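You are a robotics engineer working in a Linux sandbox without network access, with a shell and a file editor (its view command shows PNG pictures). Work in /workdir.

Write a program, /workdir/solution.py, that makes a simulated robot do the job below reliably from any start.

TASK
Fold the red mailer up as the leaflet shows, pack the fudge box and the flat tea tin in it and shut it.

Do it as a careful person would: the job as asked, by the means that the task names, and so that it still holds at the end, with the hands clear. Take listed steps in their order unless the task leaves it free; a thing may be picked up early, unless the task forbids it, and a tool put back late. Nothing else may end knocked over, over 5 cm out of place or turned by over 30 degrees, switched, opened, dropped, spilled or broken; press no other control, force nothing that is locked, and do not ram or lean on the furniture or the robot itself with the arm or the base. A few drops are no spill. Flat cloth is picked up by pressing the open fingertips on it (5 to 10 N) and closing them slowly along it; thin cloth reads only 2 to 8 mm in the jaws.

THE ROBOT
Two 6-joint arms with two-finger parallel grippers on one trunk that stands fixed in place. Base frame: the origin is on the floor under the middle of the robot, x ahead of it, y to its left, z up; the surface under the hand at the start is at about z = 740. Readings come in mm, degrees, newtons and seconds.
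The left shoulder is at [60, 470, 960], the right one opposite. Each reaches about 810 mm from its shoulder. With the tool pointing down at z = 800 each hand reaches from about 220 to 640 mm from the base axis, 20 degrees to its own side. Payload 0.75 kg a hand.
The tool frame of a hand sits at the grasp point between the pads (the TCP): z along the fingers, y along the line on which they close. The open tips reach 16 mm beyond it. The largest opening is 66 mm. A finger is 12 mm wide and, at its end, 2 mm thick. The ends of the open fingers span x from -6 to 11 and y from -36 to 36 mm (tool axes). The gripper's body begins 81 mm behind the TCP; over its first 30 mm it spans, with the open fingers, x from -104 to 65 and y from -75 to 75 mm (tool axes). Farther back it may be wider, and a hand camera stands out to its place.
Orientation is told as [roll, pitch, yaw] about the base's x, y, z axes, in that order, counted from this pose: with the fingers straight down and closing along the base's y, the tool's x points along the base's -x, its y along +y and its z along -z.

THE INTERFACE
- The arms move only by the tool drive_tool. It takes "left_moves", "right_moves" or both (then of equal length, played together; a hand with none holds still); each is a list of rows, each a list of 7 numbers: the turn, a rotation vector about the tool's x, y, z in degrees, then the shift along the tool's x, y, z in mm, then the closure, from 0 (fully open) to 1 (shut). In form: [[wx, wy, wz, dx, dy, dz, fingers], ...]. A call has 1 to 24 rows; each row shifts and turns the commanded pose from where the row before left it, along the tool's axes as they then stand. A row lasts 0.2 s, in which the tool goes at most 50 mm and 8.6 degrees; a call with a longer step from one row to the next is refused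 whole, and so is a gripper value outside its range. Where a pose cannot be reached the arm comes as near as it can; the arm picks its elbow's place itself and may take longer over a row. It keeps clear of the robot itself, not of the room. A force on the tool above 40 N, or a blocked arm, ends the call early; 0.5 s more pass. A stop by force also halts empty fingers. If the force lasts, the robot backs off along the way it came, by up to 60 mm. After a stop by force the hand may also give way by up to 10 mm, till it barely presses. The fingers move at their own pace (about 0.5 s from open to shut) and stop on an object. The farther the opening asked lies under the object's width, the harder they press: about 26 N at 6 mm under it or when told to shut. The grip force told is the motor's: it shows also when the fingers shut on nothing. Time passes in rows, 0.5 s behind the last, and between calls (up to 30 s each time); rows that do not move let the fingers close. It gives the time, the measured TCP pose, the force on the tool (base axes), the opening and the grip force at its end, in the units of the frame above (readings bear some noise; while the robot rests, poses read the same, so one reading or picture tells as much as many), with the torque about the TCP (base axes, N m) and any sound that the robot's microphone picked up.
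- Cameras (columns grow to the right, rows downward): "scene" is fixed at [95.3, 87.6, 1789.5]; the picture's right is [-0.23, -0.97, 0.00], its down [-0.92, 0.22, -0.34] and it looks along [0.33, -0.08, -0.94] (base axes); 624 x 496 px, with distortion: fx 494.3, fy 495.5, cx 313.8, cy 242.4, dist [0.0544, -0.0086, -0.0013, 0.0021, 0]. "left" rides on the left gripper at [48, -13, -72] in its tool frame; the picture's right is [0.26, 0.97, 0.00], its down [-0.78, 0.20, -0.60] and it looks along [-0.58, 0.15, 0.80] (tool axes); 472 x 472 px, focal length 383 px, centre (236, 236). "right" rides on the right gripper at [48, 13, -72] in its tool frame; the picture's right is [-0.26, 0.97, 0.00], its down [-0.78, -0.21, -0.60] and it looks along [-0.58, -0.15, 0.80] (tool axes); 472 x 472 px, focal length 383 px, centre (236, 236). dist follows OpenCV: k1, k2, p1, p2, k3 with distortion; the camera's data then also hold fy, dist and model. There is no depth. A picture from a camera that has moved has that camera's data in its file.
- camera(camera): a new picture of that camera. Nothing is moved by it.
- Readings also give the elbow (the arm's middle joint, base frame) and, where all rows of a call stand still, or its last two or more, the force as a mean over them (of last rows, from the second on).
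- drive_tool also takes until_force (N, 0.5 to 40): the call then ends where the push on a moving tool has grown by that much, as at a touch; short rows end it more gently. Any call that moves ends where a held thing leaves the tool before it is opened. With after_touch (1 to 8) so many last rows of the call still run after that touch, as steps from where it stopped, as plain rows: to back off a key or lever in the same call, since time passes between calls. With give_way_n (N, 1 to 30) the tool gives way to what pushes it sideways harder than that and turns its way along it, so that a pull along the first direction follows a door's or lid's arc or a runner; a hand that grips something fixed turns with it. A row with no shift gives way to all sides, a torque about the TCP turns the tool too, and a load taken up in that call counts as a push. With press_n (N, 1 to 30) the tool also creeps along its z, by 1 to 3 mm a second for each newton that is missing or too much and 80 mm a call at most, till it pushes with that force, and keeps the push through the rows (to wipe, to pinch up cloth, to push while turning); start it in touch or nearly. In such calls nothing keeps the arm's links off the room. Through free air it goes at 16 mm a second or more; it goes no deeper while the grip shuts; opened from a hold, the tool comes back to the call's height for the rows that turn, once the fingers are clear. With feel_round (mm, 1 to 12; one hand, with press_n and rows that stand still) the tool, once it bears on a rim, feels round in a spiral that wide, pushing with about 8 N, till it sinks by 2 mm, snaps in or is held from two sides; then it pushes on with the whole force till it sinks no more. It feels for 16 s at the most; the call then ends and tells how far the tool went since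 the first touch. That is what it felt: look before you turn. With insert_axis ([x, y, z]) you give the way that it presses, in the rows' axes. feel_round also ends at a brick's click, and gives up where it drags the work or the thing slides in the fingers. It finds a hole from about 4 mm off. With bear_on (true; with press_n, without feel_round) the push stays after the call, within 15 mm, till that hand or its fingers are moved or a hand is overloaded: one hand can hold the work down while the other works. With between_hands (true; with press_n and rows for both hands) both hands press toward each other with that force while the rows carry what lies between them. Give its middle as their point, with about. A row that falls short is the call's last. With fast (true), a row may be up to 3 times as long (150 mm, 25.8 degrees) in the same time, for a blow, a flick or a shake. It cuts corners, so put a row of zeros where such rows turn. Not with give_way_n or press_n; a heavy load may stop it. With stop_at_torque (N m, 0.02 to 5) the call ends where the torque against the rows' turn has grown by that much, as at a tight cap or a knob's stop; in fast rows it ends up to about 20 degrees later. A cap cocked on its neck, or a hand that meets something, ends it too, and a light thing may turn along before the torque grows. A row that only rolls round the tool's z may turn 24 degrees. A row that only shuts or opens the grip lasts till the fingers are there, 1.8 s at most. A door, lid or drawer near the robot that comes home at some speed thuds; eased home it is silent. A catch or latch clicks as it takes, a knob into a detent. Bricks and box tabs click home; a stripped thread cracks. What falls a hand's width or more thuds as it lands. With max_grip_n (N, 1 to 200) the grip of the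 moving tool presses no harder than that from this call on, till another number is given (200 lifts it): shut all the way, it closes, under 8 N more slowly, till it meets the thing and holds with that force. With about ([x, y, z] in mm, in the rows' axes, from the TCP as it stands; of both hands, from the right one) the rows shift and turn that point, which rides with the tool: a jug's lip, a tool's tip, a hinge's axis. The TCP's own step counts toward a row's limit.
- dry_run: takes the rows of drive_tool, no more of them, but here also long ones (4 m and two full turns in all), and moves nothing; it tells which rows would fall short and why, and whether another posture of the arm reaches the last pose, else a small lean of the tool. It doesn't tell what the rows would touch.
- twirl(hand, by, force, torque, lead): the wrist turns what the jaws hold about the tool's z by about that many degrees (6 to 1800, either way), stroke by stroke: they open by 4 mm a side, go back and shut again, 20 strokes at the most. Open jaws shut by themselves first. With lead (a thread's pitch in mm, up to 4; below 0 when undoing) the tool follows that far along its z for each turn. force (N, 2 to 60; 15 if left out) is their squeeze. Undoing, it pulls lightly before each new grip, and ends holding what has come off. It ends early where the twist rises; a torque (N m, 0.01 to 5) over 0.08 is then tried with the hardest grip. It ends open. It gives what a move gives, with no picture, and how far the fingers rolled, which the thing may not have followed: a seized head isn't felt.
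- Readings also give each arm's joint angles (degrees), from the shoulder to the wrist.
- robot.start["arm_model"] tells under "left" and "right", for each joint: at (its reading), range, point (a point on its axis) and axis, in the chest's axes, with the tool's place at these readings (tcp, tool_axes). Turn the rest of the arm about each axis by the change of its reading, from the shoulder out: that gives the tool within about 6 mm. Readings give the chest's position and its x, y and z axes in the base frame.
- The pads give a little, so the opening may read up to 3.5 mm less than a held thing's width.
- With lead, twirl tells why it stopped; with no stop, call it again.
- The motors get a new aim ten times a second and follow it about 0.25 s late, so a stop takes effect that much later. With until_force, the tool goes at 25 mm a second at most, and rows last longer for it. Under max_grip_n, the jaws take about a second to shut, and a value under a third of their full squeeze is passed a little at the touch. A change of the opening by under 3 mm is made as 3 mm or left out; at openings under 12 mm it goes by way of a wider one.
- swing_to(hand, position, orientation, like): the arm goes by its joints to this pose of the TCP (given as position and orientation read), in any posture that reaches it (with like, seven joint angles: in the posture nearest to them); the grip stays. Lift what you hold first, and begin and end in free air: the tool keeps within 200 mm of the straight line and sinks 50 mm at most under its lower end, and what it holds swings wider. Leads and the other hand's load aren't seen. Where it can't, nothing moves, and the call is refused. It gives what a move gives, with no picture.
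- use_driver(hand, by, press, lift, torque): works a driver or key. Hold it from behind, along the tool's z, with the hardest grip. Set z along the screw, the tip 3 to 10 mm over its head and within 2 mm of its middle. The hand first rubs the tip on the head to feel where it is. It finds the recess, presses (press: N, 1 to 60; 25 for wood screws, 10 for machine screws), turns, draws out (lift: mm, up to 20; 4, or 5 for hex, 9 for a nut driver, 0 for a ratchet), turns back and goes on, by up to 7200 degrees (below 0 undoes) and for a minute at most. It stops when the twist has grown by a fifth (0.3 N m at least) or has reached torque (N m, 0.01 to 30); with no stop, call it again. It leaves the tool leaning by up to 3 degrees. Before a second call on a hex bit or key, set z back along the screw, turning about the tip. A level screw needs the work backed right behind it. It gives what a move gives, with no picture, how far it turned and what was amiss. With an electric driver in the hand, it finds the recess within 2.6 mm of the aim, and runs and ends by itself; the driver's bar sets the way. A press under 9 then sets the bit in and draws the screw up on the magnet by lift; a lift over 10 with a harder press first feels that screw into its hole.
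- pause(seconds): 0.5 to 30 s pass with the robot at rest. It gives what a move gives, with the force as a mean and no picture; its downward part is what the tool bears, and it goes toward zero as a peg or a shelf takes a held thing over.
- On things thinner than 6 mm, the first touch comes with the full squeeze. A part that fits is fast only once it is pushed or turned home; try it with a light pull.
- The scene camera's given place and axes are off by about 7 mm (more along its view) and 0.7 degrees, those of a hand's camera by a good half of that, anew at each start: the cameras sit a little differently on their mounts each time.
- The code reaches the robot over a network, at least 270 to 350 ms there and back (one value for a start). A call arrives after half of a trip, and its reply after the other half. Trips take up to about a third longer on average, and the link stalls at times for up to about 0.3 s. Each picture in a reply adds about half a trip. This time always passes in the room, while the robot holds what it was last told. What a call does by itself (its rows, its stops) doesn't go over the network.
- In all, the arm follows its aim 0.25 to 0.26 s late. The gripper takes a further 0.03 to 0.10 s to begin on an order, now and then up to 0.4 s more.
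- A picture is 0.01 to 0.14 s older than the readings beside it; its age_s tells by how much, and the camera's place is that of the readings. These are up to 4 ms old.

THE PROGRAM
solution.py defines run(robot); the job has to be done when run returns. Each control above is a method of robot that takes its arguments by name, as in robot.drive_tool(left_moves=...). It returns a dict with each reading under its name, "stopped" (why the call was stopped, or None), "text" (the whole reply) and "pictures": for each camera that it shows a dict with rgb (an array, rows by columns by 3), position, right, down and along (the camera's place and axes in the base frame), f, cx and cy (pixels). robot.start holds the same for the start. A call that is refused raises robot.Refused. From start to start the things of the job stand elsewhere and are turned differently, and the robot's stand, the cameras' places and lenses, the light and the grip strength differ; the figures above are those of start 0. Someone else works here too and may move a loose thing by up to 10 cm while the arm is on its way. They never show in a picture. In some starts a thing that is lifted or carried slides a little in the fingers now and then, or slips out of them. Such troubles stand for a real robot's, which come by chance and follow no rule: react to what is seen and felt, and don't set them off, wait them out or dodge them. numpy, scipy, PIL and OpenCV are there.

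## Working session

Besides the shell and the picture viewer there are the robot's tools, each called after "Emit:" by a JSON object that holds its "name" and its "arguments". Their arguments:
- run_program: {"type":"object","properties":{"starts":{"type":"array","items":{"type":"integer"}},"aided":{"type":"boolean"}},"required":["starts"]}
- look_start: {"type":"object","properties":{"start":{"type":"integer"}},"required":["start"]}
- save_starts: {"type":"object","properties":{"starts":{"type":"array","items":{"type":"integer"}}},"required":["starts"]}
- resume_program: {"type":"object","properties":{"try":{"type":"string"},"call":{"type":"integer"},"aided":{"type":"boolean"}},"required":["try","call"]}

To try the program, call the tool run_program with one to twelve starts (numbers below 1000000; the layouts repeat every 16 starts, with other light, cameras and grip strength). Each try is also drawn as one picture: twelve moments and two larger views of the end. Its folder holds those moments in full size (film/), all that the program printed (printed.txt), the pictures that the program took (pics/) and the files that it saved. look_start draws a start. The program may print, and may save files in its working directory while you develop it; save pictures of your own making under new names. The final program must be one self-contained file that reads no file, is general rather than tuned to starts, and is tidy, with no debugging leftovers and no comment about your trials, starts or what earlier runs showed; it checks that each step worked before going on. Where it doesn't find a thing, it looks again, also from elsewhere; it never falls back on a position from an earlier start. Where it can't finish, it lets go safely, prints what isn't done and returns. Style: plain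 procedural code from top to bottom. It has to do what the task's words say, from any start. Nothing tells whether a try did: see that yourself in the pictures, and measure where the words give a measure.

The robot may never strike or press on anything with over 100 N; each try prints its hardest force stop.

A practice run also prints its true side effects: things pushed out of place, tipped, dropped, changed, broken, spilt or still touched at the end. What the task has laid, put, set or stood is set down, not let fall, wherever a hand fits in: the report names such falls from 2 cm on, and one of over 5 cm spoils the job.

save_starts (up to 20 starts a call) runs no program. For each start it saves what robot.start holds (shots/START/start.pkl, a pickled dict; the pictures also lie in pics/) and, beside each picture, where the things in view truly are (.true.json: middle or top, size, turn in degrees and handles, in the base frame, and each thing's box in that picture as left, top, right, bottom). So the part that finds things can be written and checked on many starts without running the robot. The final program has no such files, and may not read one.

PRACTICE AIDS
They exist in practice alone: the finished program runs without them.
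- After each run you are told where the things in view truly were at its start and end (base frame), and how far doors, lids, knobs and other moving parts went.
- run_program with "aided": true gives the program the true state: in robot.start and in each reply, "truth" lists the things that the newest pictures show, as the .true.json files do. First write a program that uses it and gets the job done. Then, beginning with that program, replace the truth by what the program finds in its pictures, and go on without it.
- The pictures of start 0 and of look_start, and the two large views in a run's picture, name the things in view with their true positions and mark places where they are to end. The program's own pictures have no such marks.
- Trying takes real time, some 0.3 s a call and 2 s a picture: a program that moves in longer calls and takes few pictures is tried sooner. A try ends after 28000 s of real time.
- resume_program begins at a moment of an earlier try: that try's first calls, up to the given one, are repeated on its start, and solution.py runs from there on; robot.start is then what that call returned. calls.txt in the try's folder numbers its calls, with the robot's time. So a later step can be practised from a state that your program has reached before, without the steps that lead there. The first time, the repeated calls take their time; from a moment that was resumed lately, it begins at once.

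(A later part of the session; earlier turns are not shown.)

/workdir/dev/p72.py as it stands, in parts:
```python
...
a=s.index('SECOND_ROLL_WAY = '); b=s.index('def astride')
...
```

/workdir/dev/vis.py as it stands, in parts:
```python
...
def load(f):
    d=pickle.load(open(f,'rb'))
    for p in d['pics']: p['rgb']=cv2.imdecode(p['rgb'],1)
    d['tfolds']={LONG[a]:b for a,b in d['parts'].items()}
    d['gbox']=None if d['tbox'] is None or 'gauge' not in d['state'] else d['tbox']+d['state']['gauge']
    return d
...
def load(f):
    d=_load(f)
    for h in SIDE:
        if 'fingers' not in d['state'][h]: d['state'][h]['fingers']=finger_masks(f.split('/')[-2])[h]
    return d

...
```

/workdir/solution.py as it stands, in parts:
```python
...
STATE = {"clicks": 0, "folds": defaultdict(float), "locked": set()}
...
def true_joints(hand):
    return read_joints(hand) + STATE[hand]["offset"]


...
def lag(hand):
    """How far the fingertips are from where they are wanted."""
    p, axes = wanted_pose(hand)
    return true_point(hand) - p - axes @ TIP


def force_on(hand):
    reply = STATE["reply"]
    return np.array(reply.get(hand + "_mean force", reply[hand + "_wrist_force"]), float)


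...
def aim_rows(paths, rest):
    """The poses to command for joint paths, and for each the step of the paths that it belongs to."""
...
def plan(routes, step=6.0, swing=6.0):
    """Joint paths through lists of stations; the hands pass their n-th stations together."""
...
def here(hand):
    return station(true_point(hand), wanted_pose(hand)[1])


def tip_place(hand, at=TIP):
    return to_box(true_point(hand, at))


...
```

```bash
cd /workdir; cat > dev/drift.py <<'EOF'
import sys,glob,pickle,re,numpy as np
sys.path.insert(0,'/workdir')
import solution as S
np.set_printoptions(linewidth=220, suppress=True, precision=1)
for d in sys.argv[1:]:
    print(d)
    for h in S.SIDE:
        out=[]
        for f in sorted(glob.glob(d+'/v*.set')):
            s=pickle.load(open(f,'rb'))
            if s['tag']!='survey': continue
            S.STATE.update(s['state'])
            if np.abs(S.STATE[h]['want']-S.WATCHING).max()<.1:
                out.append(f"{f[-7:-4]}:{S.lag(h).round(0).astype(int)}".replace(' ',',').replace(',,',',').replace('[,','['))
        print(h,' '.join(out))
EOF
python3 dev/drift.py runs/076_start50 runs/076_start52 runs/076_start62 runs/063_start40
```

```text
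runs/076_start50
left 058:[-2,0,-7] 088:[-2,3,0] 109:[2,2,5] 166:[1,3,8] 213:[0,4,11] 223:[0,4,14] 249:[-4,5,6] 254:[-5,5,7] 274:[-1,0,0] 283:[-2,1,-8] 294:[-2,2,0] 345:[-3,2,-1] 356:[-2,2,-2] 392:[-2,1,-3] 398:[-3,1,-2] 409:[-1,1,-5] 421:[1,-2,1] 441:[0,1,4] 451:[-3,1,-3] 457:[-3,1,-1] 469:[0,0,0] 500:[-3,0,-5] 513:[-4,-1,-11] 537:[-5,1,-3] 575:[0,1,1] 613:[-1,1,2] 619:[-1,1,3] 642:[-1,1,1] 648:[-1,0,1] 674:[-3,2,-2]
right 058:[-3,-1,-9] 088:[-2,-4,0] 109:[-2,-4,0] 115:[-2,-4,2] 128:[-3,-3,0] 141:[-2,-2,1] 166:[-1,-2,5] 172:[0,-1,9] 185:[-2,-2,2] 213:[0,0,1] 223:[-3,-3,-1] 228:[-2,-3,1] 249:[0,-1,1] 274:[-1,-2,0] 283:[-2,0,-7] 294:[-3,1,-9] 300:[-3,1,-9] 311:[-2,-2,-1] 323:[2,-1,4] 345:[-5,-3,-4] 356:[-5,-3,-1] 362:[-5,-3,0] 392:[-3,-1,-4] 441:[-1,-3,-2] 451:[-3,-2,0] 500:[-1,-1,-3] 537:[2,0,1] 551:[-2,,1,-10] 575:[-2,0,-2] 582:[-2,0,0] 613:[0,0,2] 642:[1,-2,3] 674:[2,-1,2]
runs/076_start52
left 065:[-2,-1,-9] 085:[0,1,5] 129:[1,1,6] 139:[1,1,8] 186:[0,1,7] 196:[0,1,9] 221:[-3,3,2] 226:[-4,3,4] 246:[-2,2,1] 255:[-3,0,-9] 266:[-2,0,0] 326:[-1,0,-1] 332:[-1,0,1] 343:[-2,-1,0] 355:[0,-1,3] 375:[-1,1,5] 385:[-4,1,-3] 391:[-5,1,-1] 403:[-1,0,1] 434:[-5,0,1] 447:[-5,-1,-9] 470:[-4,0,-2] 507:[-1,0,4] 545:[-1,1,3] 551:[-2,1,5] 574:[-2,0,0] 580:[-3,0,0] 605:[-3,3,1]
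right 065:[-3,-1,-8] 085:[-2,-3,-1] 091:[-2,-3,0] 104:[-3,-3,0] 129:[1,-2,3] 139:[0,-2,-1] 145:[-2,-2,0] 158:[0,-2,-1] 186:[-2,-1,-1] 196:[-2,-2,-1] 201:[-2,-2,0] 221:[-1,0,1] 246:[-3,-3,-1] 255:[-2,0,-8] 266:[-3,,0,-10] 272:[-3,,0,-11] 283:[-4,-3,-2] 295:[1,0,4] 326:[-3,-3,1] 375:[-3,-1,-3] 385:[-3,-3,0] 434:[-3,-1,-5] 470:[1,0,0] 484:[-2,1,-9] 507:[-5,-1,-5] 514:[-6,-1,-4] 545:[-1,-1,-1] 574:[1,-1,3] 605:[-1,-2,3]
runs/076_start62
left 058:[-2,1,-8] 082:[1,2,3] 126:[2,2,4] 136:[1,2,6] 183:[1,3,6] 193:[0,3,8] 219:[-2,4,1] 224:[-3,4,1] 244:[-1,1,0] 253:[-2,1,-7] 264:[-2,2,0] 324:[-1,3,-2] 330:[-2,4,-1] 341:[0,2,-3] 353:[2,1,0] 384:[-1,3,-3] 397:[-1,1,-8] 420:[-2,4,-2] 457:[2,3,2] 495:[2,2,2] 501:[1,2,4] 524:[-1,1,1] 530:[-2,1,0] 555:[-2,3,-1]
right 058:[-2,0,-7] 082:[-3,-2,-2] 088:[-4,-3,0] 101:[-3,-3,-1] 126:[0,-1,3] 136:[-3,-1,-1] 142:[-4,-2,1] 155:[-2,-2,-1] 183:[-2,-2,-1] 193:[-1,-3,-2] 198:[-2,-2,-1] 219:[-1,0,-1] 244:[-1,-2,-2] 253:[-3,-2,-7] 264:[-3,-1,-9] 270:[-2,-1,-10] 281:[-2,-1,-2] 293:[1,-1,2] 324:[0,-2,0] 384:[-2,-3,-3] 420:[2,-2,1] 434:[-2,-2,-8] 457:[-2,-4,-4] 464:[-3,-4,-3] 495:[0,0,0] 524:[-2,-2,-1] 555:[0,-1,2]
runs/063_start40
left 055:[-3,0,-7] 082:[1,1,3] 126:[0,1,4] 173:[2,0,4] 184:[1,0,6] 210:[-2,2,0] 215:[-3,2,1] 235:[-1,0,0] 244:[-3,0,-6] 255:[-1,3,0] 314:[-2,2,-2] 320:[-3,2,-1] 331:[-1,1,-3] 342:[0,1,0] 374:[-2,1,-2] 387:[-4,0,-7] 410:[-2,3,-2] 448:[0,1,3] 486:[1,1,3] 492:[0,1,5] 515:[-1,1,-1] 521:[-2,1,0] 546:[-2,2,-1]
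right 055:[-2,-1,-7] 082:[-3,-3,-2] 088:[-4,-4,0] 101:[-4,-3,-1] 126:[-1,-1,3] 132:[0,-2,6] 145:[-3,-3,-1] 173:[-2,0,1] 184:[-1,-1,-1] 190:[-3,-2,-1] 210:[0,1,1] 235:[-1,-2,0] 244:[-1,0,-6] 255:[-2,0,-9] 261:[-2,,0,-10] 272:[-1,-1,-1] 283:[-2,0,0] 314:[-3,-2,0] 374:[-1,-1,-2] 410:[-3,-1,-2] 424:[-3,2,-8] 448:[-3,-1,-1] 455:[-4,-2,-1] 486:[-1,-1,1] 515:[1,0,4] 546:[0,-1,4]
```

```bash
cd /workdir; for t in 6 7 8 9 10 11; do echo -n "roll $t lag z: "; grep -hE "\] roll $t gap" runs/06[03]_start*/log.txt runs/076_start*/log.txt | sed -E 's/.* e\[([^]]*)\] F\[([^]]*)\].*/\1 \2/' | awk '{printf "%s/%s\n",$3,$6}' | sort -n | tail -12 | tr '\n' ' '; echo; done; cat runs/076_start56/calls.txt | sed -n 150,158p | cut -c1-300; grep -hE "\] (hold l|60 r)" runs/076_start*/log.txt | grep -v "Rbe=8\|Rbe=9" | sed -E 's/\|.*//' | awk 'NR<=40'
```

```text
roll 6 lag z: -0.9/6. -0.8/7. -0.7/6. -0.7/7. -0.6/10. -0.6/7. -0.1/9. 0.4/9. 0.7/7. 1.4/7. 1.7/15. 10.3/17. 
roll 7 lag z: -2.2/7. -2.1/6. -1.7/9. -0.7/9. -0.2/6. -0.2/8. 2.4/12. 3.1/12. 4./24. 4./25. 7.4/29. 15.4/27. 
roll 8 lag z: -4./5. -4./5. -3.9/6. -3.4/5. -3.4/6. -3.3/5. -3.1/6. -3./5. -2.3/7. -2.2/5. -1./6. 20.7/29. 
roll 9 lag z: -1.5/3. -1.4/2. -1.4/2. -1.4/3. -0.9/2. -0.9/2. -0.5/2. -0.4/2. -0.2/2. -0.2/3. 0.4/2. 0.6/2. 
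roll 10 lag z: 2.5/2. 2.5/3. 2.5/3. 2.5/7. 2.6/3. 2.9/11. 3./2. 3./3. 3.1/2. 3.5/3. 3.6/6. 4.2/2. 
roll 11 lag z: 3.3/-2. 3.3/3. 3.5/0. 3.5/3. 3.6/1. 3.8/1. 4.2/-0. 4.4/-0. 4.6/1. 4.8/-1. 5.1/3. 5.3/2. 
150 399.1 s drive_tool
151 402.2 s drive_tool
152 404.3 s drive_tool
153 407.8 s drive_tool
154 409.3 s drive_tool
155 410.3 s drive_tool
156 414.2 s drive_tool
157 417.4 s drive_tool
158 418.4 s drive_tool
[150 349s] hold l:[-22.1  -6.8   4.5] e[-1.7 -2.9 -0.4] F[-3.  0. 22.] 
[171 402s] 60 r:[ 96.  -73.3  37.2] e[ 1.  -4.8 -3. ] F[ 0. -2. -1.] 
[204 518s] hold l:[-21.   -4.4   4.5] e[-0.6 -0.5 -0.4] F[ 4.  3. 18.] 
[227 576s] 60 r:[98.  67.5 36.7] e[ 3.1 -0.9 -3.5] F[-3.  4.  0.] 
[260 690s] hold l:[-31.   -6.    3.2] e[-2.4 -3.4 -0.7] F[ 1.  1. 21.] 
[535 1462s] hold l:[-84.8  -4.8  62.6] e[-0.5 -2.6 -1.9] F[-0.  4. 20.] 
[566 1550s] hold l:[-84.4  -5.   62.8] e[-0.1 -2.9 -1.7] F[-1.  3. 20.] 
[95 240s] hold l:[-21.4  -6.    5.4] e[-1.  -2.1  0.5] F[-0.  1. 25.] 
[116 298s] 60 r:[ 95.6 -73.5  38.6] e[ 0.7 -5.  -1.6] F[-1. -2.  0.] 
[149 415s] hold l:[-22.6  -8.1   5.4] e[-2.2 -4.2  0.5] F[-4. -1. 23.] 
[172 473s] 60 r:[98.5 68.6 37.4] e[ 3.5  0.1 -2.8] F[1. 4. 2.] 
[205 587s] hold l:[-30.6  -8.5   4.2] e[-2.  -5.9  0.4] F[ 3.  2. 22.] 
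[475 1342s] hold l:[-85.3  -4.2  62.9] e[-1.  -2.1 -1.6] F[ 1.  4. 21.] 
[505 1428s] hold l:[-84.3  -4.1  63.3] e[-0.  -2.  -1.2] F[ 2.  4. 20.] 
[113 276s] hold l:[-23.4  -5.2   6.1] e[-3.  -1.3  1.2] F[-2. -1. 25.] 
[147 362s] 60 r:[ 95.4 -71.7  38.9] e[ 0.4 -3.2 -1.3] F[-2.  0. -2.] 
[170 444s] hold l:[-25.7  -5.5   6. ] e[-5.3 -1.6  1.1] F[-0.  0. 23.] 
[193 504s] 60 r:[97.4 67.4 39. ] e[ 2.4 -1.1 -1.2] F[-1.  2. -0.] 
[226 619s] hold l:[-33.4  -7.8   4.8] e[-4.8 -5.2  1. ] F[ 2.  1. 22.] 
[548 1540s] hold l:[-81.6  -2.3  64.6] e[ 2.7 -0.1  0.1] F[-2. -0. 23.] 
[580 1629s] hold l:[-81.6  -2.4  64.6] e[ 2.7 -0.3  0.1] F[ 2.  4. 20.] 
[129 330s] hold l:[-23.2  -6.4   5.5] e[-2.8 -2.4  0.7] F[-1. -2. 26.] 
[163 416s] 60 r:[ 96.6 -75.2  37.4] e[ 1.7 -6.8 -2.8] F[-1. -0. -3.] 
[196 534s] hold l:[-22.2  -8.5   5.6] e[-1.8 -4.6  0.7] F[ 2. -2. 23.] 
[232 626s] 60 r:[98.2 68.6 36.4] e[ 3.3  0.2 -3.8] F[-1.  5. -0.] 
[265 739s] hold l:[-31.5  -8.2   4.2] e[-2.9 -5.5  0.4] F[ 0.  1. 26.] 
[529 1485s] hold l:[-83.7  -6.2  63.1] e[ 0.6 -4.1 -1.3] F[-3.  2. 23.] 
[560 1572s] hold l:[-83.2  -6.7  63.3] e[ 1.1 -4.5 -1.2] F[-1.  1. 20.] 
[89 229s] hold l:[-21.5  -6.4   6.1] e[-1.2 -2.5  1.2] F[-5. -2. 27.] 
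[110 281s] 60 r:[ 96.7 -72.4  38.5] e[ 1.7 -3.9 -1.7] F[ 1. -2.  1.] 
[143 398s] hold l:[-21.1  -6.5   5.9] e[-0.7 -2.6  1.1] F[-8. -2. 30.] 
[166 456s] 60 r:[96.7 68.  37.2] e[ 1.7 -0.4 -3. ] F[-3.  7. -0.] 
[199 569s] hold l:[-29.6  -6.4   4.8] e[-1.  -3.8  0.9] F[-3. -2. 27.] 
[481 1375s] hold l:[-81.9  -3.5  64.7] e[ 2.4 -1.3  0.3] F[-0.  2. 20.] 
[512 1461s] hold l:[-83.3  -3.8  64.4] e[ 1.  -1.6 -0.1] F[ 0.  3. 22.] 
[114 305s] hold l:[-23.4  -8.7   4.2] e[-3.  -4.8 -0.6] F[-7. -1. 27.] 
[148 394s] 60 r:[ 96.4 -74.5  36.7] e[ 1.5 -6.1 -3.5] F[-1. -3. -2.] 
[171 476s] hold l:[-23.6  -7.3   4.1] e[-3.2 -3.4 -0.8] F[-1.  1. 22.] 
[194 536s] 60 r:[99.5 67.5 35.2] e[ 4.5 -1.  -5. ] F[1. 5. 1.] 
[227 652s] hold l:[-31.6 -10.5   2.9] e[-3.  -7.9 -0.9] F[ 4.  3. 20.] 
```

```bash
cd /workdir; cat > dev/t1.py <<'EOF'
import sys,glob,pickle,re,numpy as np
sys.path.insert(0,'/workdir')
import solution as S
np.set_printoptions(linewidth=220, suppress=True, precision=1)
for d in sorted(glob.glob('runs/076_start*')+glob.glob('runs/063_start*')):
    out=[]
    for l in open(d+'/log.txt'):
        m=re.match(r'\[(\d+) \d+s\] 60 r',l)
        if m:
            s=pickle.load(open(f'{d}/{m[1]}.ck','rb'))[0]; S.STATE.update(s)
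            out.append(f"{S.force_on('left')} way{s['left']['way']}")
    print(d[5:],*out)
EOF
python3 dev/t1.py; cat src/90_run.py src/45_place.py
```

```text
063_start32 [ 0.1 -0.1 19.7] way[ 1.   1.  -0.3  1.  -1.  -1. ] [-0.9  0.8 23.6] way[ 1.   1.  -0.3  1.  -1.  -1. ]
063_start36 [-1.8  1.5 24.2] way[ 1.   1.  -0.3  1.  -1.  -1. ] [-0.3 -0.4 21.5] way[ 1.   1.  -0.3  1.  -1.  -1. ]
063_start38 [-0.6 -0.5 22.5] way[ 1.   1.  -0.3  1.  -1.  -1. ] [ 0.  -0.1 20. ] way[ 1.   1.  -0.3  1.  -1.  -1. ]
063_start39 [-0.2 -0.1 21.3] way[ 1.   1.  -0.3  1.  -1.  -1. ] [-0.3 -1.2 20.1] way[ 1.   1.  -0.3  1.  -1.  -1. ]
063_start40 [ 0.3  0.1 21.8] way[ 1.   1.  -0.3  1.  -1.  -1. ] [ 0.6 -0.7 21.8] way[ 1.   1.  -0.3  1.  -1.  -1. ]
063_start41 [-1.6  1.  23.3] way[ 1.   1.  -0.3  1.  -1.  -1. ] [-1.4 -0.7 20.4] way[ 1.   1.  -0.3  1.  -1.  -1. ]
063_start42 [-0.4 -3.  22.3] way[ 1.   1.  -0.3  1.  -1.  -1. ] [-0.8 -0.7 23.7] way[ 1.   1.  -0.3  1.  -1.  -1. ]
063_start43 [ 0.1 -1.7 20.8] way[ 1.   1.  -0.3  1.  -1.  -1. ] [-1.  -1.4 20.7] way[ 1.   1.  -0.3  1.  -1.  -1. ]
063_start45 [ 1.2 -2.7 17.9] way[ 1.   1.  -0.3  1.  -1.  -1. ] [ 0.  -2.6 18.8] way[ 1.   1.  -0.3  1.  -1.  -1. ]
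063_start47 [-1.   0.2 21.4] way[ 1.   1.  -0.3  1.  -1.  -1. ] [-0.5 -0.1 21.8] way[ 1.   1.  -0.3  1.  -1.  -1. ]
076_start48 [ 0.  -1.  21.3] way[ 1.   1.  -0.3  1.  -1.  -1. ] [ 0.1 -2.7 20.6] way[ 1.   1.  -0.3  1.  -1.  -1. ]
076_start49 [ 0.1 -0.8 18.9] way[ 1.   1.  -0.3  1.  -1.  -1. ] [-0.3  1.3 23.3] way[ 1.   1.  -0.3  1.  -1.  -1. ]
076_start50 [-0.8  1.5 22.3] way[ 1.   1.  -0.3  1.  -1.  -1. ] [ 0.5  0.  20.2] way[ 1.   1.  -0.3  1.  -1.  -1. ]
076_start51 [ 0.4 -4.2 21.1] way[ 1.   1.  -0.3  1.  -1.  -1. ] [-0.6 -0.6 22.9] way[ 1.   1.  -0.3  1.  -1.  -1. ]
076_start52 [-1.1  0.7 24.6] way[ 1.   1.  -0.3  1.  -1.  -1. ] [-1.9 -0.3 23. ] way[ 1.   1.  -0.3  1.  -1.  -1. ]
076_start53 [-0.9  0.3 20.6] way[ 1.   1.  -0.3  1.  -1.  -1. ] [-0.9 -0.6 19.2] way[ 1.   1.  -0.3  1.  -1.  -1. ]
076_start54 [-0.7 -1.  20.6] way[ 1.   1.  -0.3  1.  -1.  -1. ] [ 1.5 -0.2 20.3] way[ 1.   1.  -0.3  1.  -1.  -1. ]
076_start56 [-0.3  0.4 23.4] way[ 1.   1.  -0.3  1.  -1.  -1. ] [ 0.6 -0.2 20.5] way[ 1.   1.  -0.3  1.  -1.  -1. ]
076_start57 [ 0.6 -1.2 21.5] way[ 1.   1.  -0.3  1.  -1.  -1. ] [ 1.1 -0.4 18.9] way[ 1.   1.  -0.3  1.  -1.  -1. ]
076_start60 [-0.2  0.  22. ] way[ 1.   1.  -0.3  1.  -1.  -1. ] [-1.1 -0.4 21.4] way[ 1.   1.  -0.3  1.  -1.  -1. ]
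076_start62 [-0.2 -0.2 23.6] way[ 1.   1.  -0.3  1.  -1.  -1. ] [ 0.9 -1.1 22.1] way[ 1.   1.  -0.3  1.  -1.  -1. ]
076_start64 [ 0.1 -2.3 20.7] way[ 1.   1.  -0.3  1.  -1.  -1. ] [ 0.7 -1.3 20.3] way[ 1.   1.  -0.3  1.  -1.  -1. ]


# ---------------------------------------------------------------- the job

def withdraw(robot, hand):
    """Lets go of whatever a hand is at and takes it up and away; an item is set down at the side first."""
    limit_grip(robot, hand)
    if any(holds(hand, name) for name in SIZES):
        goal = item_grip(hand, np.array([380, SIDE[hand] * ASIDE, TRAY_PLACE[2]]))
        move(robot, {hand: [dict(here(hand), point=true_point(hand) * [1, 1, 0] + (TABLE + 95) * UP)]}, step=10, rest=0)
        move(robot, {hand: [shifted(goal, 90 * UP)]}, step=15, rest=0)
        set_down(robot, hand, goal)
    elif true_point(hand)[2] < TABLE + 230:
        gripping = 1.0 < opening(hand) < 60 and STATE[hand]["gap"] < opening(hand)
        goal = dict(here(hand), gap=min(opening(hand) + 12, 66) if gripping else None)
        move(robot, {hand: [goal, shifted(goal, 30 * UP, 70)]}, step=8, rest=0)
    go_aloft(robot, hand)


def see_to(robot, what, step, *details):
    """Does a step, which tells whether it has worked; after trouble the hands draw back and all is looked at afresh."""
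    trouble = None
    for _ in range(5):
        try:
            if trouble:
                for hand in SIDE:
                    withdraw(robot, hand)
                watch(robot, SIDE, *FOLDS)
            trouble = None
            if step(robot, *details):
                say("DONE " + what)
                return
        except Failed as failure:
            trouble = str(failure)
        print(f"Not yet done: {what}" + (f", since {trouble}." if trouble else "."))
        say(f"AGAIN {what} {trouble}")
    raise Failed(f"{what} has not worked")


def clear_way(robot):
    """Sees that no item lies where the hands will work, and measures the mailer anew."""
    clear = all([move_aside(robot, name) for name in SIZES])
    watch(robot, SIDE)
    return clear


CLEARING = [("clearing room round the mailer", clear_way)]
STEPS = (CLEARING + [(f"standing the {wall} wall up", raise_wall, wall) for wall in ("front", "back")]
         + [(f"folding the {hand} ears in", fold_ears, hand) for hand in ("right", "left")]
         + CLEARING + [(f"rolling the {hand} side wall in", roll_side, hand) for hand in ("right", "left")]
         + [(f"packing the {name}", pack, name) for name in SIZES]
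         + [(f"folding the lid's {hand} flaps", fold_flaps, hand) for hand in ("right", "left")]
         + [("shutting the lid", shut_lid, "left")])


def run(robot):
    to_do = list(STEPS)
    try:
        take_arms(robot)
        calibrate(robot)
        while to_do:
            see_to(robot, *to_do[0])
            to_do.pop(0)
        print("The mailer is folded, packed and shut.")
    except (Failed, robot.Refused) as failure:
        print(f"Giving up: {failure}. Not done: " + "; ".join(step[0] for step in to_do) + ".")
        for hand in SIDE:
            try:
                if "aim" in STATE[hand]:
                    withdraw(robot, hand)
            except (Failed, robot.Refused) as failure:
                print(f"The {hand} hand could not draw back: {failure}.")


# ---------------------------------------------------------------- bringing the mailer into place

BLANK_PLACE = np.array([333.0, 10, -77])
TRAY_PLACE = np.array([380.0, 0, -90])
BLANK_MIDDLE = np.array([0.0, 40, CARD])
PRESS_SPOTS = np.array([(s * x, y, CARD) for s in (1, -1) for x, y in (
    (118, 15), (65, -28), (35, -80), (65, 80), (55, 135), (20, 150), (55, 180), (20, 15))])


def shove_routes(spots, goal):
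    """The ways of two fingertips that first shift the blank and then turn it about its middle."""
    box, middle = STATE["box"], to_room(BLANK_MIDDLE, goal)
    change = wrap(goal[2] - box[2])
    poses = [(to_room(BLANK_MIDDLE), box[2])] + [(middle, box[2] + k * change) for k in np.linspace(0, 1, int(abs(change) / 6) + 2)]
    return {hand: np.array([centre + rot_z(yaw) @ (point - BLANK_MIDDLE) for centre, yaw in poses]) for hand, point in spots.items()}


def shove_merit(spots, goal):
    """How well two fingertips keep apart, within easy reach, and clear of the robot's platform and the leaflet."""
    routes = shove_routes(spots, goal)
    both = np.vstack(list(routes.values()))
    reach = max(np.linalg.norm((points - shoulder(hand))[:, :2], axis=1).max() for hand, points in routes.items())
    return min((routes["left"] - routes["right"])[:, 1].min() - 90, 4 * (both[:, 0].min() - 250), 4 * (485 - both[:, 0].max()),
               3 * (610 - reach))


def drag(robot, paths):
    """Follows paths bit by bit; a fingertip that is pushed ahead digs in, so it presses less as its load grows."""
    eased = {hand: 0.0 for hand in paths}
    for first in range(0, len(paths["left"]), 2):
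        for hand in paths:
            eased[hand] = np.clip(eased[hand] + 0.25 * (np.linalg.norm(force_on(hand)) - 19), 0, 8)
        follow(robot, {hand: [(q, gap, push + eased[hand] * UP) for q, gap, push in path[first:first + 2]]
                       for hand, path in paths.items()}, rest=0)
        say(f"drag {eased['left']:.1f} {eased['right']:.1f}", SIDE)


def shove(robot, goal):
    """Presses two fingertips on the flat card and slides it to a new place and turn."""
    spots = max(({"left": a, "right": b} for a in PRESS_SPOTS for b in PRESS_SPOTS), key=lambda pair: shove_merit(pair, goal))
    routes, before = {}, STATE["box"]
    for hand, points in shove_routes(spots, goal).items():
        axes = frame([-0.1, -0.45 * SIDE[hand], -1], [-1, 0, 0])
        drags = np.diff(points, axis=0, prepend=points[:1])
        routes[hand] = [station(point, axes, leading_corner(axes), 0.0, 5 * drag / (np.linalg.norm(drag) + 2) - 8 * UP)
                        for point, drag in zip(points, drags)]
        travel(robot, hand, shifted(routes[hand][0], 80 * UP))
    move(robot, {hand: [shifted(routes[hand][0], 12 * UP)] for hand in SIDE}, step=15, rest=0)
    move(robot, {hand: [shifted(routes[hand][0]), routes[hand][0]] for hand in SIDE}, step=4)
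    survey(robot, [])
    if lies_at(before, [14, 14, 8]):
        paths = plan(routes, step=10)
        try:
            drag(robot, paths)
            STATE["box"] = goal
        except Failed:
            print("The flat mailer has stuck on its way.")
    say("shoved", SIDE)
    lift_off(robot, SIDE, 80)
    watch(robot, SIDE)


def carried(goal, box):
    """A station as it would be with the mailer at another place and turn."""
    return dict(goal, point=to_room(to_box(goal["point"]), box), axes=rot_z(box[2] - STATE["box"][2]) @ goal["axes"])


def carry(robot, goal):
    """Takes the mailer by its front wall and slides it to a new place and turn."""
    hand = "left" if STATE["box"][1] > 30 else "right"
    pivot, up, _ = crease("front", STATE["folds"])
    grip = spot(pivot + own(hand, [32, 0, 0]) + 41 * up, leaning(hand, 12, -40, 180), gap=26.0)
    travel(robot, hand, shifted(grip, 70 * UP))
    move(robot, {hand: [grip, dict(grip, gap=0.0)]}, step=7, rest=3)
    say("grip", hand)
    check_grip(hand, "front wall")
    grip = carried(grip, goal)
    move(robot, {hand: [dict(grip, gap=0.0)]}, step=8, swing=3, rest=2)
    STATE["box"] = goal
    move(robot, {hand: [grip, shifted(grip, 70 * UP)]}, step=8, rest=0)
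    say("carried", hand)
    watch(robot, SIDE)


def bring_to(robot, place, within):
    for _ in range(8):
        if lies_at(place, within):
            return
        change = wrap(place[2] - STATE["box"][2])
        yaw = STATE["box"][2] + change / np.ceil(abs(change) / 80 + 0.01)
        if STATE["folds"]["front"] > 50:
            carry(robot, place)
        else:
            shove(robot, np.r_[(to_room(BLANK_MIDDLE, place) - rot_z(yaw) @ BLANK_MIDDLE)[:2], wrap(yaw)])
    raise Failed("the mailer cannot be slid into place")


def place_tray(robot):
    bring_to(robot, TRAY_PLACE, [12, 17, 4])
```

```bash
cd /workdir; ls runs/076_start56 | grep -v -E '\.ck|\.set'; ls runs/076_start56/film; ls runs/076_start56/pics | tail -30 | tr '\n' ' '
```

```text
calls.txt
film
film.png
log.txt
pics
printed.txt
solution.py
00_0s.png
01_18s.png
02_67s.png
03_86s.png
04_124s.png
05_147s.png
06_195s.png
07_238s.png
08_331s.png
09_382s.png
10_484s.png
11_527s.png
161_right.json 161_right.png 174_scene.json 174_scene.png 175_right.json 175_right.png 198_scene.json 198_scene.png 199_left.json 199_left.png 200_right.json 200_right.png 205_scene.json 205_scene.png 206_left.json 206_left.png 207_right.json 207_right.png 212_scene.json 212_scene.png 213_left.json 213_left.png 214_right.json 214_right.png 219_scene.json 219_scene.png 220_left.json 220_left.png 221_right.json 221_right.png 
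```

View /workdir/runs/076_start56/film/11_527s.png

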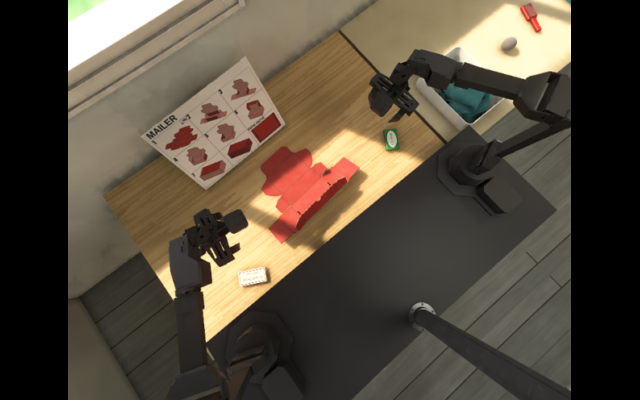

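```bash
cd /workdir; cat > dev/t2.py <<'EOF'
import sys,glob,pickle,re,numpy as np
sys.path.insert(0,'/workdir')
import solution as S
np.set_printoptions(linewidth=220, suppress=True, precision=2)
def case(d,n):
    s=pickle.load(open(f'{d}/{n}.ck','rb'))[0]; S.STATE.update(s); h='left'
    print(d,n,'lag',S.lag(h),'q-want',S.true_joints(h)-s[h]['want'])
    p0,a0=s[h]['aim']
    paths=S.plan({h:[S.here(h)]}); aims,_=S.aim_rows(paths,0)
    print('   ',[ (p+a@S.TIP-p0-a0@S.TIP).round(1).tolist() for p,a,c in aims[h]], S.STATE[h]['way'])
for d in sorted(glob.glob('runs/076_start5*')):
    for l in open(d+'/log.txt'):
        m=re.match(r'\[(\d+) \d+s\] 60 r',l)
        if m: case(d,m[1])
s=pickle.load(open(f'runs/076_start56/154.ck','rb'))[0]; print(s['reply']['text'][:900]); S.STATE.update(s); print(S.tip_place('left'),S.tip_place('right'))
EOF
python3 dev/t2.py
```

```text
runs/076_start50 147 lag [-2.05  1.97  1.29] q-want [-0.06 -0.42  0.51  0.61  0.12 -0.66]
    [[2.7, -4.1, 17.6], [5.6, -8.9, 27.1], [8.4, -13.4, 36.7], [11.1, -17.8, 46.4]] [ 1. -1.  1.  1. -1. -1.]
runs/076_start50 193 lag [-3.95  4.48  1.05] q-want [ 0.11 -0.77  1.13 -0.33  0.02  0.27]
    [[2.7, -4.1, 17.7], [5.0, -8.0, 27.2], [7.2, -11.7, 36.7], [9.3, -15.2, 46.2]] [ 1. -1.  1.  1. -1. -1.]
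runs/076_start51 163 lag [-4.64  1.61  0.77] q-want [ 0.22 -0.56  1.05  0.85 -0.45 -0.72]
    [[2.8, -4.1, 17.3], [5.0, -8.7, 26.3], [7.0, -13.3, 35.4], [8.9, -17.7, 44.6]] [ 1. -1.  1.  1. -1.  1.]
runs/076_start51 232 lag [-4.26  1.25  0.67] q-want [ 0.37 -0.52  1.02  0.32 -0.69 -0.33]
    [[2.8, -4.1, 17.2], [5.0, -9.0, 26.1], [7.1, -13.7, 35.1], [9.1, -18.3, 44.2]] [ 1. -1.  1.  1. -1.  1.]
runs/076_start52 110 lag [-3.   -0.82  1.12] q-want [ 0.27 -0.16  0.1   0.16  0.22 -0.17]
    [[4.8, -7.9, 22.3], [8.4, -14.5, 35.4], [10.9, -19.6, 44.7]] [ 1. -1.  1. -1. -1.  1.]
runs/076_start52 166 lag [-2.7  -1.21  1.12] q-want [ 0.3  -0.15  0.13  0.08 -0.06 -0.08]
    [[4.7, -7.9, 19.5], [8.5, -15.1, 35.9], [11.0, -20.6, 45.4]] [ 1. -1.  1. -1. -1.  1.]
runs/076_start53 148 lag [-5.71  0.48 -0.89] q-want [ 0.42 -0.22  0.61  0.66 -0.06 -0.55]
    [[4.1, -8.7, 24.5], [6.0, -14.1, 34.4], [7.5, -18.9, 43.0]] [ 1.   -1.    1.    0.65 -1.    1.  ]
runs/076_start53 194 lag [-5.61  2.57 -0.68] q-want [ 0.33 -0.3   0.59 -0.17  0.5   0.16]
    [[2.8, -4.0, 17.5], [4.6, -8.4, 26.1], [6.2, -12.6, 34.8], [7.8, -16.7, 43.6]] [ 1. -1.  1.  1. -1. -1.]
runs/076_start54 93 lag [-3.57  0.25 -0.15] q-want [ 0.36 -0.16  0.38 -0.25 -0.17 -0.01]
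    [[3.8, -7.3, 20.6], [7.4, -14.4, 35.2], [9.6, -19.3, 44.3]] [ 1.   -1.    1.   -0.35 -1.    1.  ]
runs/076_start54 152 lag [-5.43  3.25 -0.2 ] q-want [ 0.33 -0.54  1.05 -0.02 -0.1   0.14]
    [[2.7, -4.1, 17.6], [4.5, -8.3, 26.4], [6.1, -12.4, 35.3], [7.7, -16.3, 44.3]] [ 1. -1.  1.  1. -1. -1.]
runs/076_start56 107 lag [-2.11  1.76  1.37] q-want [-0.01 -0.39  0.4   0.26  0.29 -0.48]
    [[2.9, -3.9, 17.1], [6.1, -8.3, 26.0], [9.1, -12.5, 35.0], [12.0, -16.6, 44.1]] [ 1. -1.  1.  1. -1. -1.]
runs/076_start56 153 lag [-1.68  1.41  1.49] q-want [-0.06 -0.36  0.36  0.45  0.26 -0.75]
    [[3.0, -3.9, 17.2], [6.3, -8.3, 26.3], [9.4, -12.7, 35.5], [12.5, -16.8, 44.8]] [ 1. -1.  1.  1. -1. -1.]
runs/076_start57 114 lag [-3.11  1.03 -0.59] q-want [ 0.22 -0.18  0.54  0.03 -0.22  0.01]
    [[4.1, -6.6, 20.2], [8.3, -13.3, 35.1], [10.8, -17.8, 44.0]] [ 1. -1.  1.  1. -1.  1.]
runs/076_start57 160 lag [-3.92  6.1  -0.69] q-want [-0.13 -0.61  1.27  0.64  0.08 -1.03]
    [[3.0, -3.8, 17.5], [5.5, -6.8, 26.2], [8.1, -9.6, 34.9], [10.6, -12.2, 43.5]] [ 0.61 -1.    1.    1.   -1.   -1.  ]
clock: 409.3
left_position: [334.3, 52.5, 760.0]
left_orientation: [1.5, 22.3, 100.8]
left_wrist_force: [0.1, -0.8, 0.5]
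left_ft_torque: [0.03, 0.06, -0.02]
left_grip_width: 0.0
left_grasp_force: 0.1
left_joint angles: [52.2, 36.9, 0.0, 100.0, 26.4, 26.1, 130.6]
left_elbow: [200.0, 290.1, 1164.0]
right_position: [413.8, -73.6, 789.0]
right_orientation: [41.9, -38.1, 38.6]
right_wrist_force: [-0.7, -0.2, 2.0]
right_ft_torque: [-0.08, 0.21, 0.01]
right_grip_width: 2.0
right_grasp_force: 29.1
right_joint angles: [32.7, 42.7, 0.0, 98.7, -95.0, -45.6, 90.5]
right_elbow: [268.0, -336.1, 1139.9]
left joints allow a turn about the tool's z of: [300.0, -40.0]
chest position: [-0.1, -0.0, 959.9]
chest axes: [[1.0, 0.0, 0.0], [0.0, 1.0, 0.0], [0.0, 0.0, 1.0]]
stops so far: 1, the hardest at 40 N
stopped in row 4 (left hand): the force on the tool passed its limit at 40 N (the readings are from afte
[-22.72  -6.91   7.11] [96.99 65.24 36.48]
```

```bash
cd /workdir; cat src/70_pack.py; for s in 49 64; do grep -B7 -A6 "held thing" runs/076_start$s/log.txt | sed -E 's/\| B=.*//' | cut -c1-210 | head -60; echo ----; done
```

```text
# ---------------------------------------------------------------- packing

GRIP_HEIGHT = 6.0
ASIDE = 385.0


def item_grip(hand, place, bottom=0.0, gap=None, slant=0.0):
    """The jaws across the width of an item that lies at (x, y, turn) in the room; the tool leans along its length."""
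    axes = rot_z(place[2]) @ rot_x(slant) @ rot_z(-STATE["box"][2]) @ leaning(hand, 12, 0, 180)
    point = [*place[:2], TABLE + bottom + GRIP_HEIGHT] + rot_z(place[2]) @ own(hand, [4, 0, 0])
    return station(point, axes, gap=gap)


def ease(hand, goal):
    """How far, in mm or degrees, a hand at a station stays from the robot's platform and the ends of its joints."""
    p = goal["point"] - goal["axes"] @ goal["at"]
    q, corners = inverse(hand, p, goal["axes"]), p + HAND_CORNERS @ goal["axes"].T
    if q is None:
        return -np.inf
    return min(np.maximum(corners[:, 0] - 180, corners[:, 2] - 833).min(), (q - LIMITS[:, 0]).min(), (LIMITS[:, 1] - q).min())


def best_grip(hand, place):
    """Of the ways to take an item, one that is easy and needs little turning on the way to the mailer."""
    grips = [(item_grip(hand, place + [0, 0, half], gap=66.0, slant=slant),
              abs(slant) / 2 + abs(wrap(place[2] + half - TRAY_PLACE[2])) / 40) for half in (0, 180) for slant in (0, 12, -12)]
    return max(grips, key=lambda grip: min(ease(hand, grip[0]), 12) - grip[1])[0]


def holds(hand, name):
    return STATE[hand]["gap"] == 0 and abs(opening(hand) - SIZES[name][1] + 1) < 3.5


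def locate_item(robot, name):
    return search(robot, name, lambda picture: find_item(picture, name))


def look_closer(robot, hand, name, place, within):
    """The place of an item as the hand's camera sees it, if that is near where the hand went for it."""
    seen = find_item(look(robot, hand), name, place, (40, 40), 0.48)
    if seen is None or np.linalg.norm(seen[:2] - place[:2]) > within or abs(wrap(seen[2] - place[2], 180)) > within:
        raise Failed(f"the {name} is no longer where it was")
    return seen


def pick(robot, hand, name, place):
    """Looks at an item from close by, takes it and gives the station of the grip."""
    grip = best_grip(hand, place)
    travel(robot, hand, shifted(dict(grip, point=grip["point"] + 55 * grip["axes"][:, 0]), 120 * UP))
    place = look_closer(robot, hand, name, place, 25)
    grip = best_grip(hand, place)
    move(robot, {hand: [shifted(grip, 70 * UP), shifted(grip, 30 * UP)]}, step=15, swing=8)
    say("above", hand)
    look_closer(robot, hand, name, place, 12)
    aim = dict(grip, point=grip["point"] - 0.8 * lag(hand) * [1, 1, 0])
    move(robot, {hand: [shifted(aim, 15 * UP), aim]}, step=5)
    say("around", hand)
    if lag(hand)[2] > 6:
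        raise Failed(f"a finger has come down on the {name}")
    squeeze(robot, hand, 0.0)
    say(f"grip {opening(hand)}", hand)
    if not holds(hand, name):
        raise Failed(f"the {hand} hand has missed the {name}")
    return dict(grip, gap=0.0)


def set_down(robot, hand, goal):
    move(robot, {hand: [shifted(goal, 8 * UP), dict(goal, push=-2 * UP)]}, step=10, carrying=True)
    squeeze(robot, hand, 66.0)
    move(robot, {hand: [shifted(goal, gap=66.0), shifted(goal, 70 * UP, gap=66.0)]}, step=12, rest=0)


def in_the_way(name, place):
    return abs(place[1]) - np.abs([sin(place[2]), cos(place[2])]) @ SIZES[name][:2] / 2 < 285


def move_aside(robot, name):
    """Takes an item out to the side, just over the table, if it lies where the hands will work."""
    place = locate_item(robot, name)
    if not in_the_way(name, place):
        return True
    hand = "left" if place[1] > 0 else "right"
    grip = pick(robot, hand, name, place)
    point = np.array([np.clip(grip["point"][0], 330, 440), SIDE[hand] * ASIDE, grip["point"][2]])
    swing = heading(point - shoulder(hand)) - heading(grip["point"] - shoulder(hand))
    move(robot, {hand: [shifted(grip, 8 * UP)]}, rest=0, carrying=True)
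    set_down(robot, hand, dict(grip, point=point, axes=rot_z(swing) @ grip["axes"]))
    say("aside", hand)
    return not in_the_way(name, locate_item(robot, name))


def hold_tray(robot, hand):
    """Presses on a side wall's top, with the edge of the fingertips aslant so that it cannot wedge in a crease."""
    hold_down(robot, hand, [88, 0, 61.5], (40, -4, 220), [-2, 0, -12], [70, -25, 60])
    say("hold", hand)
    check_hold(robot, hand)


def put_in(robot, hand, name):
    """Comes in over the front wall and sets the item down.

    The hand's body presses the lid back; it leans away until it is below the tuck flap's crease, where it would catch."""
    bottom = BOTTOMS[name]
    goal = shifted(item_grip(hand, STATE["box"], bottom), [0, 1.5, 0])
    front = shifted(goal, [0, -45, 84 - bottom])
    move(robot, {hand: [shifted(front, own(hand, [170, 0, 6])), front]}, step=20, swing=8, carrying=True)
    say("front", hand)
    STATE["folds"]["lid"] = -30.0
    leant = dict(goal, axes=turn(along_box([7, 0, 0])) @ goal["axes"])
    move(robot, {hand: [shifted(leant, [0, y, z - bottom]) for y, z in ((-25, 73), (-4, 71))]}, step=8, carrying=True)
    say("over", hand)
    move(robot, {hand: [shifted(leant, [0, -3, 38 - bottom]), shifted(goal, 9 * UP)]}, step=7, swing=3, carrying=True)
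    say("low", hand)
    move(robot, {hand: [dict(goal, push=-3 * UP)]}, step=3, carrying=True)
    say("down", hand)
    low_enough = lag(hand)[2] < 13
    if low_enough:
        squeeze(robot, hand, SIZES[name][1] + 6)
        say("open", hand)
    move(robot, {hand: [shifted(goal), shifted(goal, [0, 0, 68 - bottom]), front]}, step=8, rest=0)
    STATE["folds"]["lid"] = -4.0
    if not low_enough:
        raise Failed(f"the {name} does not go down into the mailer")


def pack(robot, name):
    place_tray(robot)
    if is_packed(robot, name):
        return True
    place = locate_item(robot, name)
    if np.all(np.abs(to_box([*place[:2], TABLE])[:2]) < [120, 85]):
        raise Failed(f"the {name} lies askew in the mailer or against it")
    hand = "left" if place[1] > 0 else "right"
    hold_tray(robot, OTHER[hand])
    grip = pick(robot, hand, name, place)
    move(robot, {hand: [shifted(grip, 90 * UP)]}, step=12, rest=0, carrying=True)
    put_in(robot, hand, name)
    lift_off(robot, [OTHER[hand]])
    watch(robot, SIDE)
    return is_packed(robot, name)
[402 1141s] hold r:[83.9 -4.4 64.9] e[-0.4 -2.3  0.4] F[ 1.  3. 17.] 
   ~~ 405 agree 0.86 box [379.4  -4.  -88.3] err [ 1.5 -0.4  0.2] 
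   ** 408 fudge left top 757.0 0.71 [323.2 384.5  11. ] [322.0, 384.0, 748.0] 10.0
[409 1159s] above l:[-389.4  -42.4   31.9] e[ 1.3 -1.9 -4.1] F[1. 1. 1.] 
   ** 410 fudge left top 757.0 0.66 [324.1 384.8  11. ] [322.0, 384.0, 748.0] 10.0
[411 1163s] around l:[-390.8  -41.5    1.6] e[ 0.9 -2.5 -4.4] F[ 1. -1.  2.] 
[412 1165s] grip 51.1 l:[-390.4  -41.5    1.4] e[ 1.4 -2.5 -4.6] F[ 0. -1.  3.] 
   !! 414 stopped in row 10 (left hand): the held thing left the tool; the commanded pose is now the measured one
   ## 414 {'heard': 'thud'}
[414 1170s] AGAIN packing the fudge box a move was stopped (stopped in row 10 (left hand): the held thing left the tool; the commanded pose is now the measured one) 
   ~~ 427 agree 0.92 box [379.   -3.3 -88.4] err [1.3 0.3 0.1] 
   ** 428 fudge scene top 760.0 0.38 [398.4 -52.4   1.7] [321.0, 263.0, 748.0] 56.0
   ** 428 flat  scene top 777.0 0.27 [372.8 -53.    1.6] [330.0, -389.0, 748.0] 11.0
   ** 429 fudge left top 760.0 0.28 [376.8  20.6   1. ] [321.0, 263.0, 748.0] 56.0
   ** 429 flat  left top 777.0 0.16 [433.4  29.4 108.1] [330.0, -389.0, 748.0] 11.0
   ** 430 fudge right top 760.0 0.42 [401.9  28.2 360.8] [321.0, 263.0, 748.0] 56.0
--
   ~~ 567 agree 0.90 box [378.2  -1.1 -87.6] err [ 1.1  0.5 -0.1] TUCK=55(57) Lwing=86(85)
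[567 1609s] DONE folding the lid's left flaps | LID=-5 Lfe=89 Lin=86 Lout=90 Ltop=94 Lwing=85 Rbe=89 Rfe=89 Rin=86 Rout=90 Rtop=94 Rwing=84 TUCK=57 box 372 -3 741 yaw -88 tilt 0
[571 1624s] hold r:[84.3 -3.1 64. ] e[-0.  -1.  -0.5] F[ 4.  1. 19.] 
   ~~ 573 agree 0.87 box [377.9  -1.4 -87.4] err [1.  0.  0.1] 
[576 1640s] shut (0, 38, -10) 31 31.0 l:[-14.5  33.4 173.3] e[-0.5 -3.3 -7.1] F[1. 1. 3.] 
[577 1642s] shut (2, 62, -12) 38 38.2 l:[-14.7  23.5 167.3] e[-0.7 -1.9 -4.4] F[ 1. -0.  3.] 
[578 1644s] shut (10, 84, -12) 38 38.2 l:[-15.    6.3 157.5] e[-1.  -2.   0.3] F[4. 3. 3.] 
   !! 579 stopped in row 9 (left hand): the held thing left the tool; the commanded pose is now the measured one
[580 1648s] shut (24, 98, -6) 32 31.0 l:[-14.3 -14.7 132.1] e[-0.3 -3.1 -5.8] F[-4. -4.  6.] 
[581 1651s] shut (38, 110, 0) 34 33.8 l:[-16.2 -22.9 114.9] e[-2.2  1.6 -1.8] F[4. 2. 5.] 
[582 1653s] shut (48, 117, 5) 35 33.8 l:[-16.3 -28.6  96.6] e[-2.3  1.6 -4.9] F[ 3. -0.  9.] 
[583 1655s] shut (56, 118, 9) 37 35.6 l:[-17.  -31.8  88.2] e[-3.   3.  -1.5] F[ 3. -0.  5.] | F=90 LID=52 Lfe=89 Lin=86 Ltop=94 Lwing=88 Rfe=89 Rin=86 Rout=90 Rtop=94 Rwing=88 TUCK=132 box 370 -2 741 yaw -87 t
[584 1657s] shut (63, 115, 11) 42 41.0 l:[-16.2 -36.5  76.5] e[-2.2  2.6 -2.5] F[-1. -1.  9.] | F=90 LID=61 Lfe=89 Lin=86 Ltop=94 Lwing=88 Rfe=89 Rin=86 Rout=90 Rtop=94 Rwing=88 TUCK=128 box 370 -2 741 yaw -87 
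[585 1659s] shut (69, 110, 12) 49 49.7 l:[-15.7 -43.7  66.5] e[-1.7 -0.9 -3. ] F[-2. -3.  9.] | F=90 LID=71 Lfe=89 Lin=86 Ltop=94 Lwing=88 Rfe=89 Rin=86 Rout=90 Rtop=94 Rwing=88 TUCK=116 box 370 -2 741 yaw -87 
----
[458 1252s] hold r:[84.8 -2.9 63.6] e[ 0.5 -0.8 -0.9] F[-0.  4. 20.] 
   ~~ 461 agree 0.86 box [385.3  -1.6 -87.5] err [ 1.9 -1.6 -0.3] 
   ** 464 fudge left top 757.0 0.80 [393.  412.9 245.2] [398.0, 407.0, 748.0] -116.0
[465 1272s] above l:[-415.1   24.4   32.6] e[ 2.3 -2.8 -3.4] F[-1.  2.  2.] 
   ** 466 fudge left top 757.0 0.73 [393.3 413.1 245.3] [398.0, 407.0, 748.0] -116.0
[467 1276s] around l:[-418.2   27.2    2.6] e[ 1.  -2.4 -3.4] F[ 0. -2.  2.] 
[468 1278s] grip 51.2 l:[-418.4   27.8    2.6] e[ 0.8 -1.7 -3.4] F[-0. -2.  4.] 
   !! 469 stopped in row 8 (left hand): the held thing left the tool; the commanded pose is now the measured one
[469 1280s] AGAIN packing the fudge box a move was stopped (stopped in row 8 (left hand): the held thing left the tool; the commanded pose is now the measured one) 
   ~~ 482 agree 0.92 box [384.5  -0.5 -87.9] err [ 1.7 -0.5  0.2] 
   ** 483 fudge scene top 760.0 0.27 [429.8 -28.  262.8] [400.0, 407.0, 748.0] -117.0
   ** 483 flat  scene top 777.0 0.26 [359.3 -29.2  93.4] [385.0, -391.0, 748.0] 43.0
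   ** 484 fudge left top 760.0 0.39 [404.5 -30.7 181.9] [400.0, 407.0, 748.0] -117.0
   ** 484 flat  left top 777.0 0.29 [398.9  -7.2 361.3] [385.0, -391.0, 748.0] 43.0
   ** 485 fudge right top 760.0 0.48 [398.4  31.7   2.5] [400.0, 407.0, 748.0] -117.0
--
   ~~ 634 agree 0.90 box [383.9  -1.7 -90.3] err [ 1.4 -0.9 -0. ] TUCK=49(52) Lwing=86(86)
[634 1761s] DONE folding the lid's left flaps | LID=-7 Lfe=89 Lin=86 Lout=90 Ltop=93 Lwing=86 Rbe=89 Rfe=89 Rin=86 Rout=90 Rtop=93 Rwing=85 TUCK=52 box 382 -7 741 yaw -91 tilt 0
[638 1776s] hold r:[84.  -5.2 63.6] e[-0.2 -3.  -0.9] F[ 2.  3. 20.] 
   ~~ 640 agree 0.90 box [383.7  -2.1 -90. ] err [ 1.2 -1.4  0.2] 
[643 1792s] shut (0, 38, -10) 31 31.0 l:[-14.7  34.  175. ] e[-0.7 -2.7 -5.4] F[-0.  0.  3.] 
[644 1795s] shut (2, 62, -12) 38 39.4 l:[-15.7  22.1 165.1] e[-1.7 -3.2 -6.6] F[1. 1. 3.] 
[645 1797s] shut (10, 84, -12) 38 39.4 l:[-16.1   8.2 155.5] e[-2.1 -0.1 -1.7] F[4. 4. 3.] 
   !! 646 stopped in row 9 (left hand): the held thing left the tool; the commanded pose is now the measured one
[647 1802s] shut (24, 98, -6) 32 31.4 l:[-15.5 -13.  133. ] e[-1.5 -1.4 -4.9] F[-4. -4.  7.] 
[648 1805s] shut (38, 110, 0) 34 33.0 l:[-15.5 -21.3 119.2] e[-1.5  3.2  2.4] F[4. 2. 6.] 
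[649 1807s] shut (48, 117, 5) 35 33.0 l:[-15.9 -28.9 103.2] e[-1.9  1.3  1.7] F[ 2. -1.  8.] 
[650 1809s] shut (56, 118, 9) 37 36.2 l:[-16.4 -32.2  90.3] e[-2.4  2.6  0.7] F[5. 3. 6.] | F=90 LID=51 Lfe=89 Lin=86 Ltop=93 Lwing=88 Rfe=90 Rin=86 Rout=90 Rtop=94 Rwing=89 TUCK=126 box 382 -7 741 yaw -91 tilt
[651 1811s] shut (63, 115, 11) 42 40.0 l:[-16.5 -37.8  79.9] e[-2.5  1.3  0.9] F[ 2. -2.  7.] | F=90 LID=60 Lfe=89 Lin=86 Ltop=93 Lwing=88 Rfe=90 Rin=86 Rout=90 Rtop=94 Rwing=89 TUCK=123 box 382 -7 741 yaw -91 
[652 1812s] shut (69, 110, 12) 49 49.3 l:[-16.9 -45.8  67.3] e[-2.9 -3.  -2.2] F[-0. -2.  8.] | F=90 LID=71 Lfe=89 Lin=86 Ltop=93 Lwing=88 Rfe=90 Rin=86 Rout=90 Rtop=94 Rwing=89 TUCK=107 box 382 -7 741 yaw -91 
----
```

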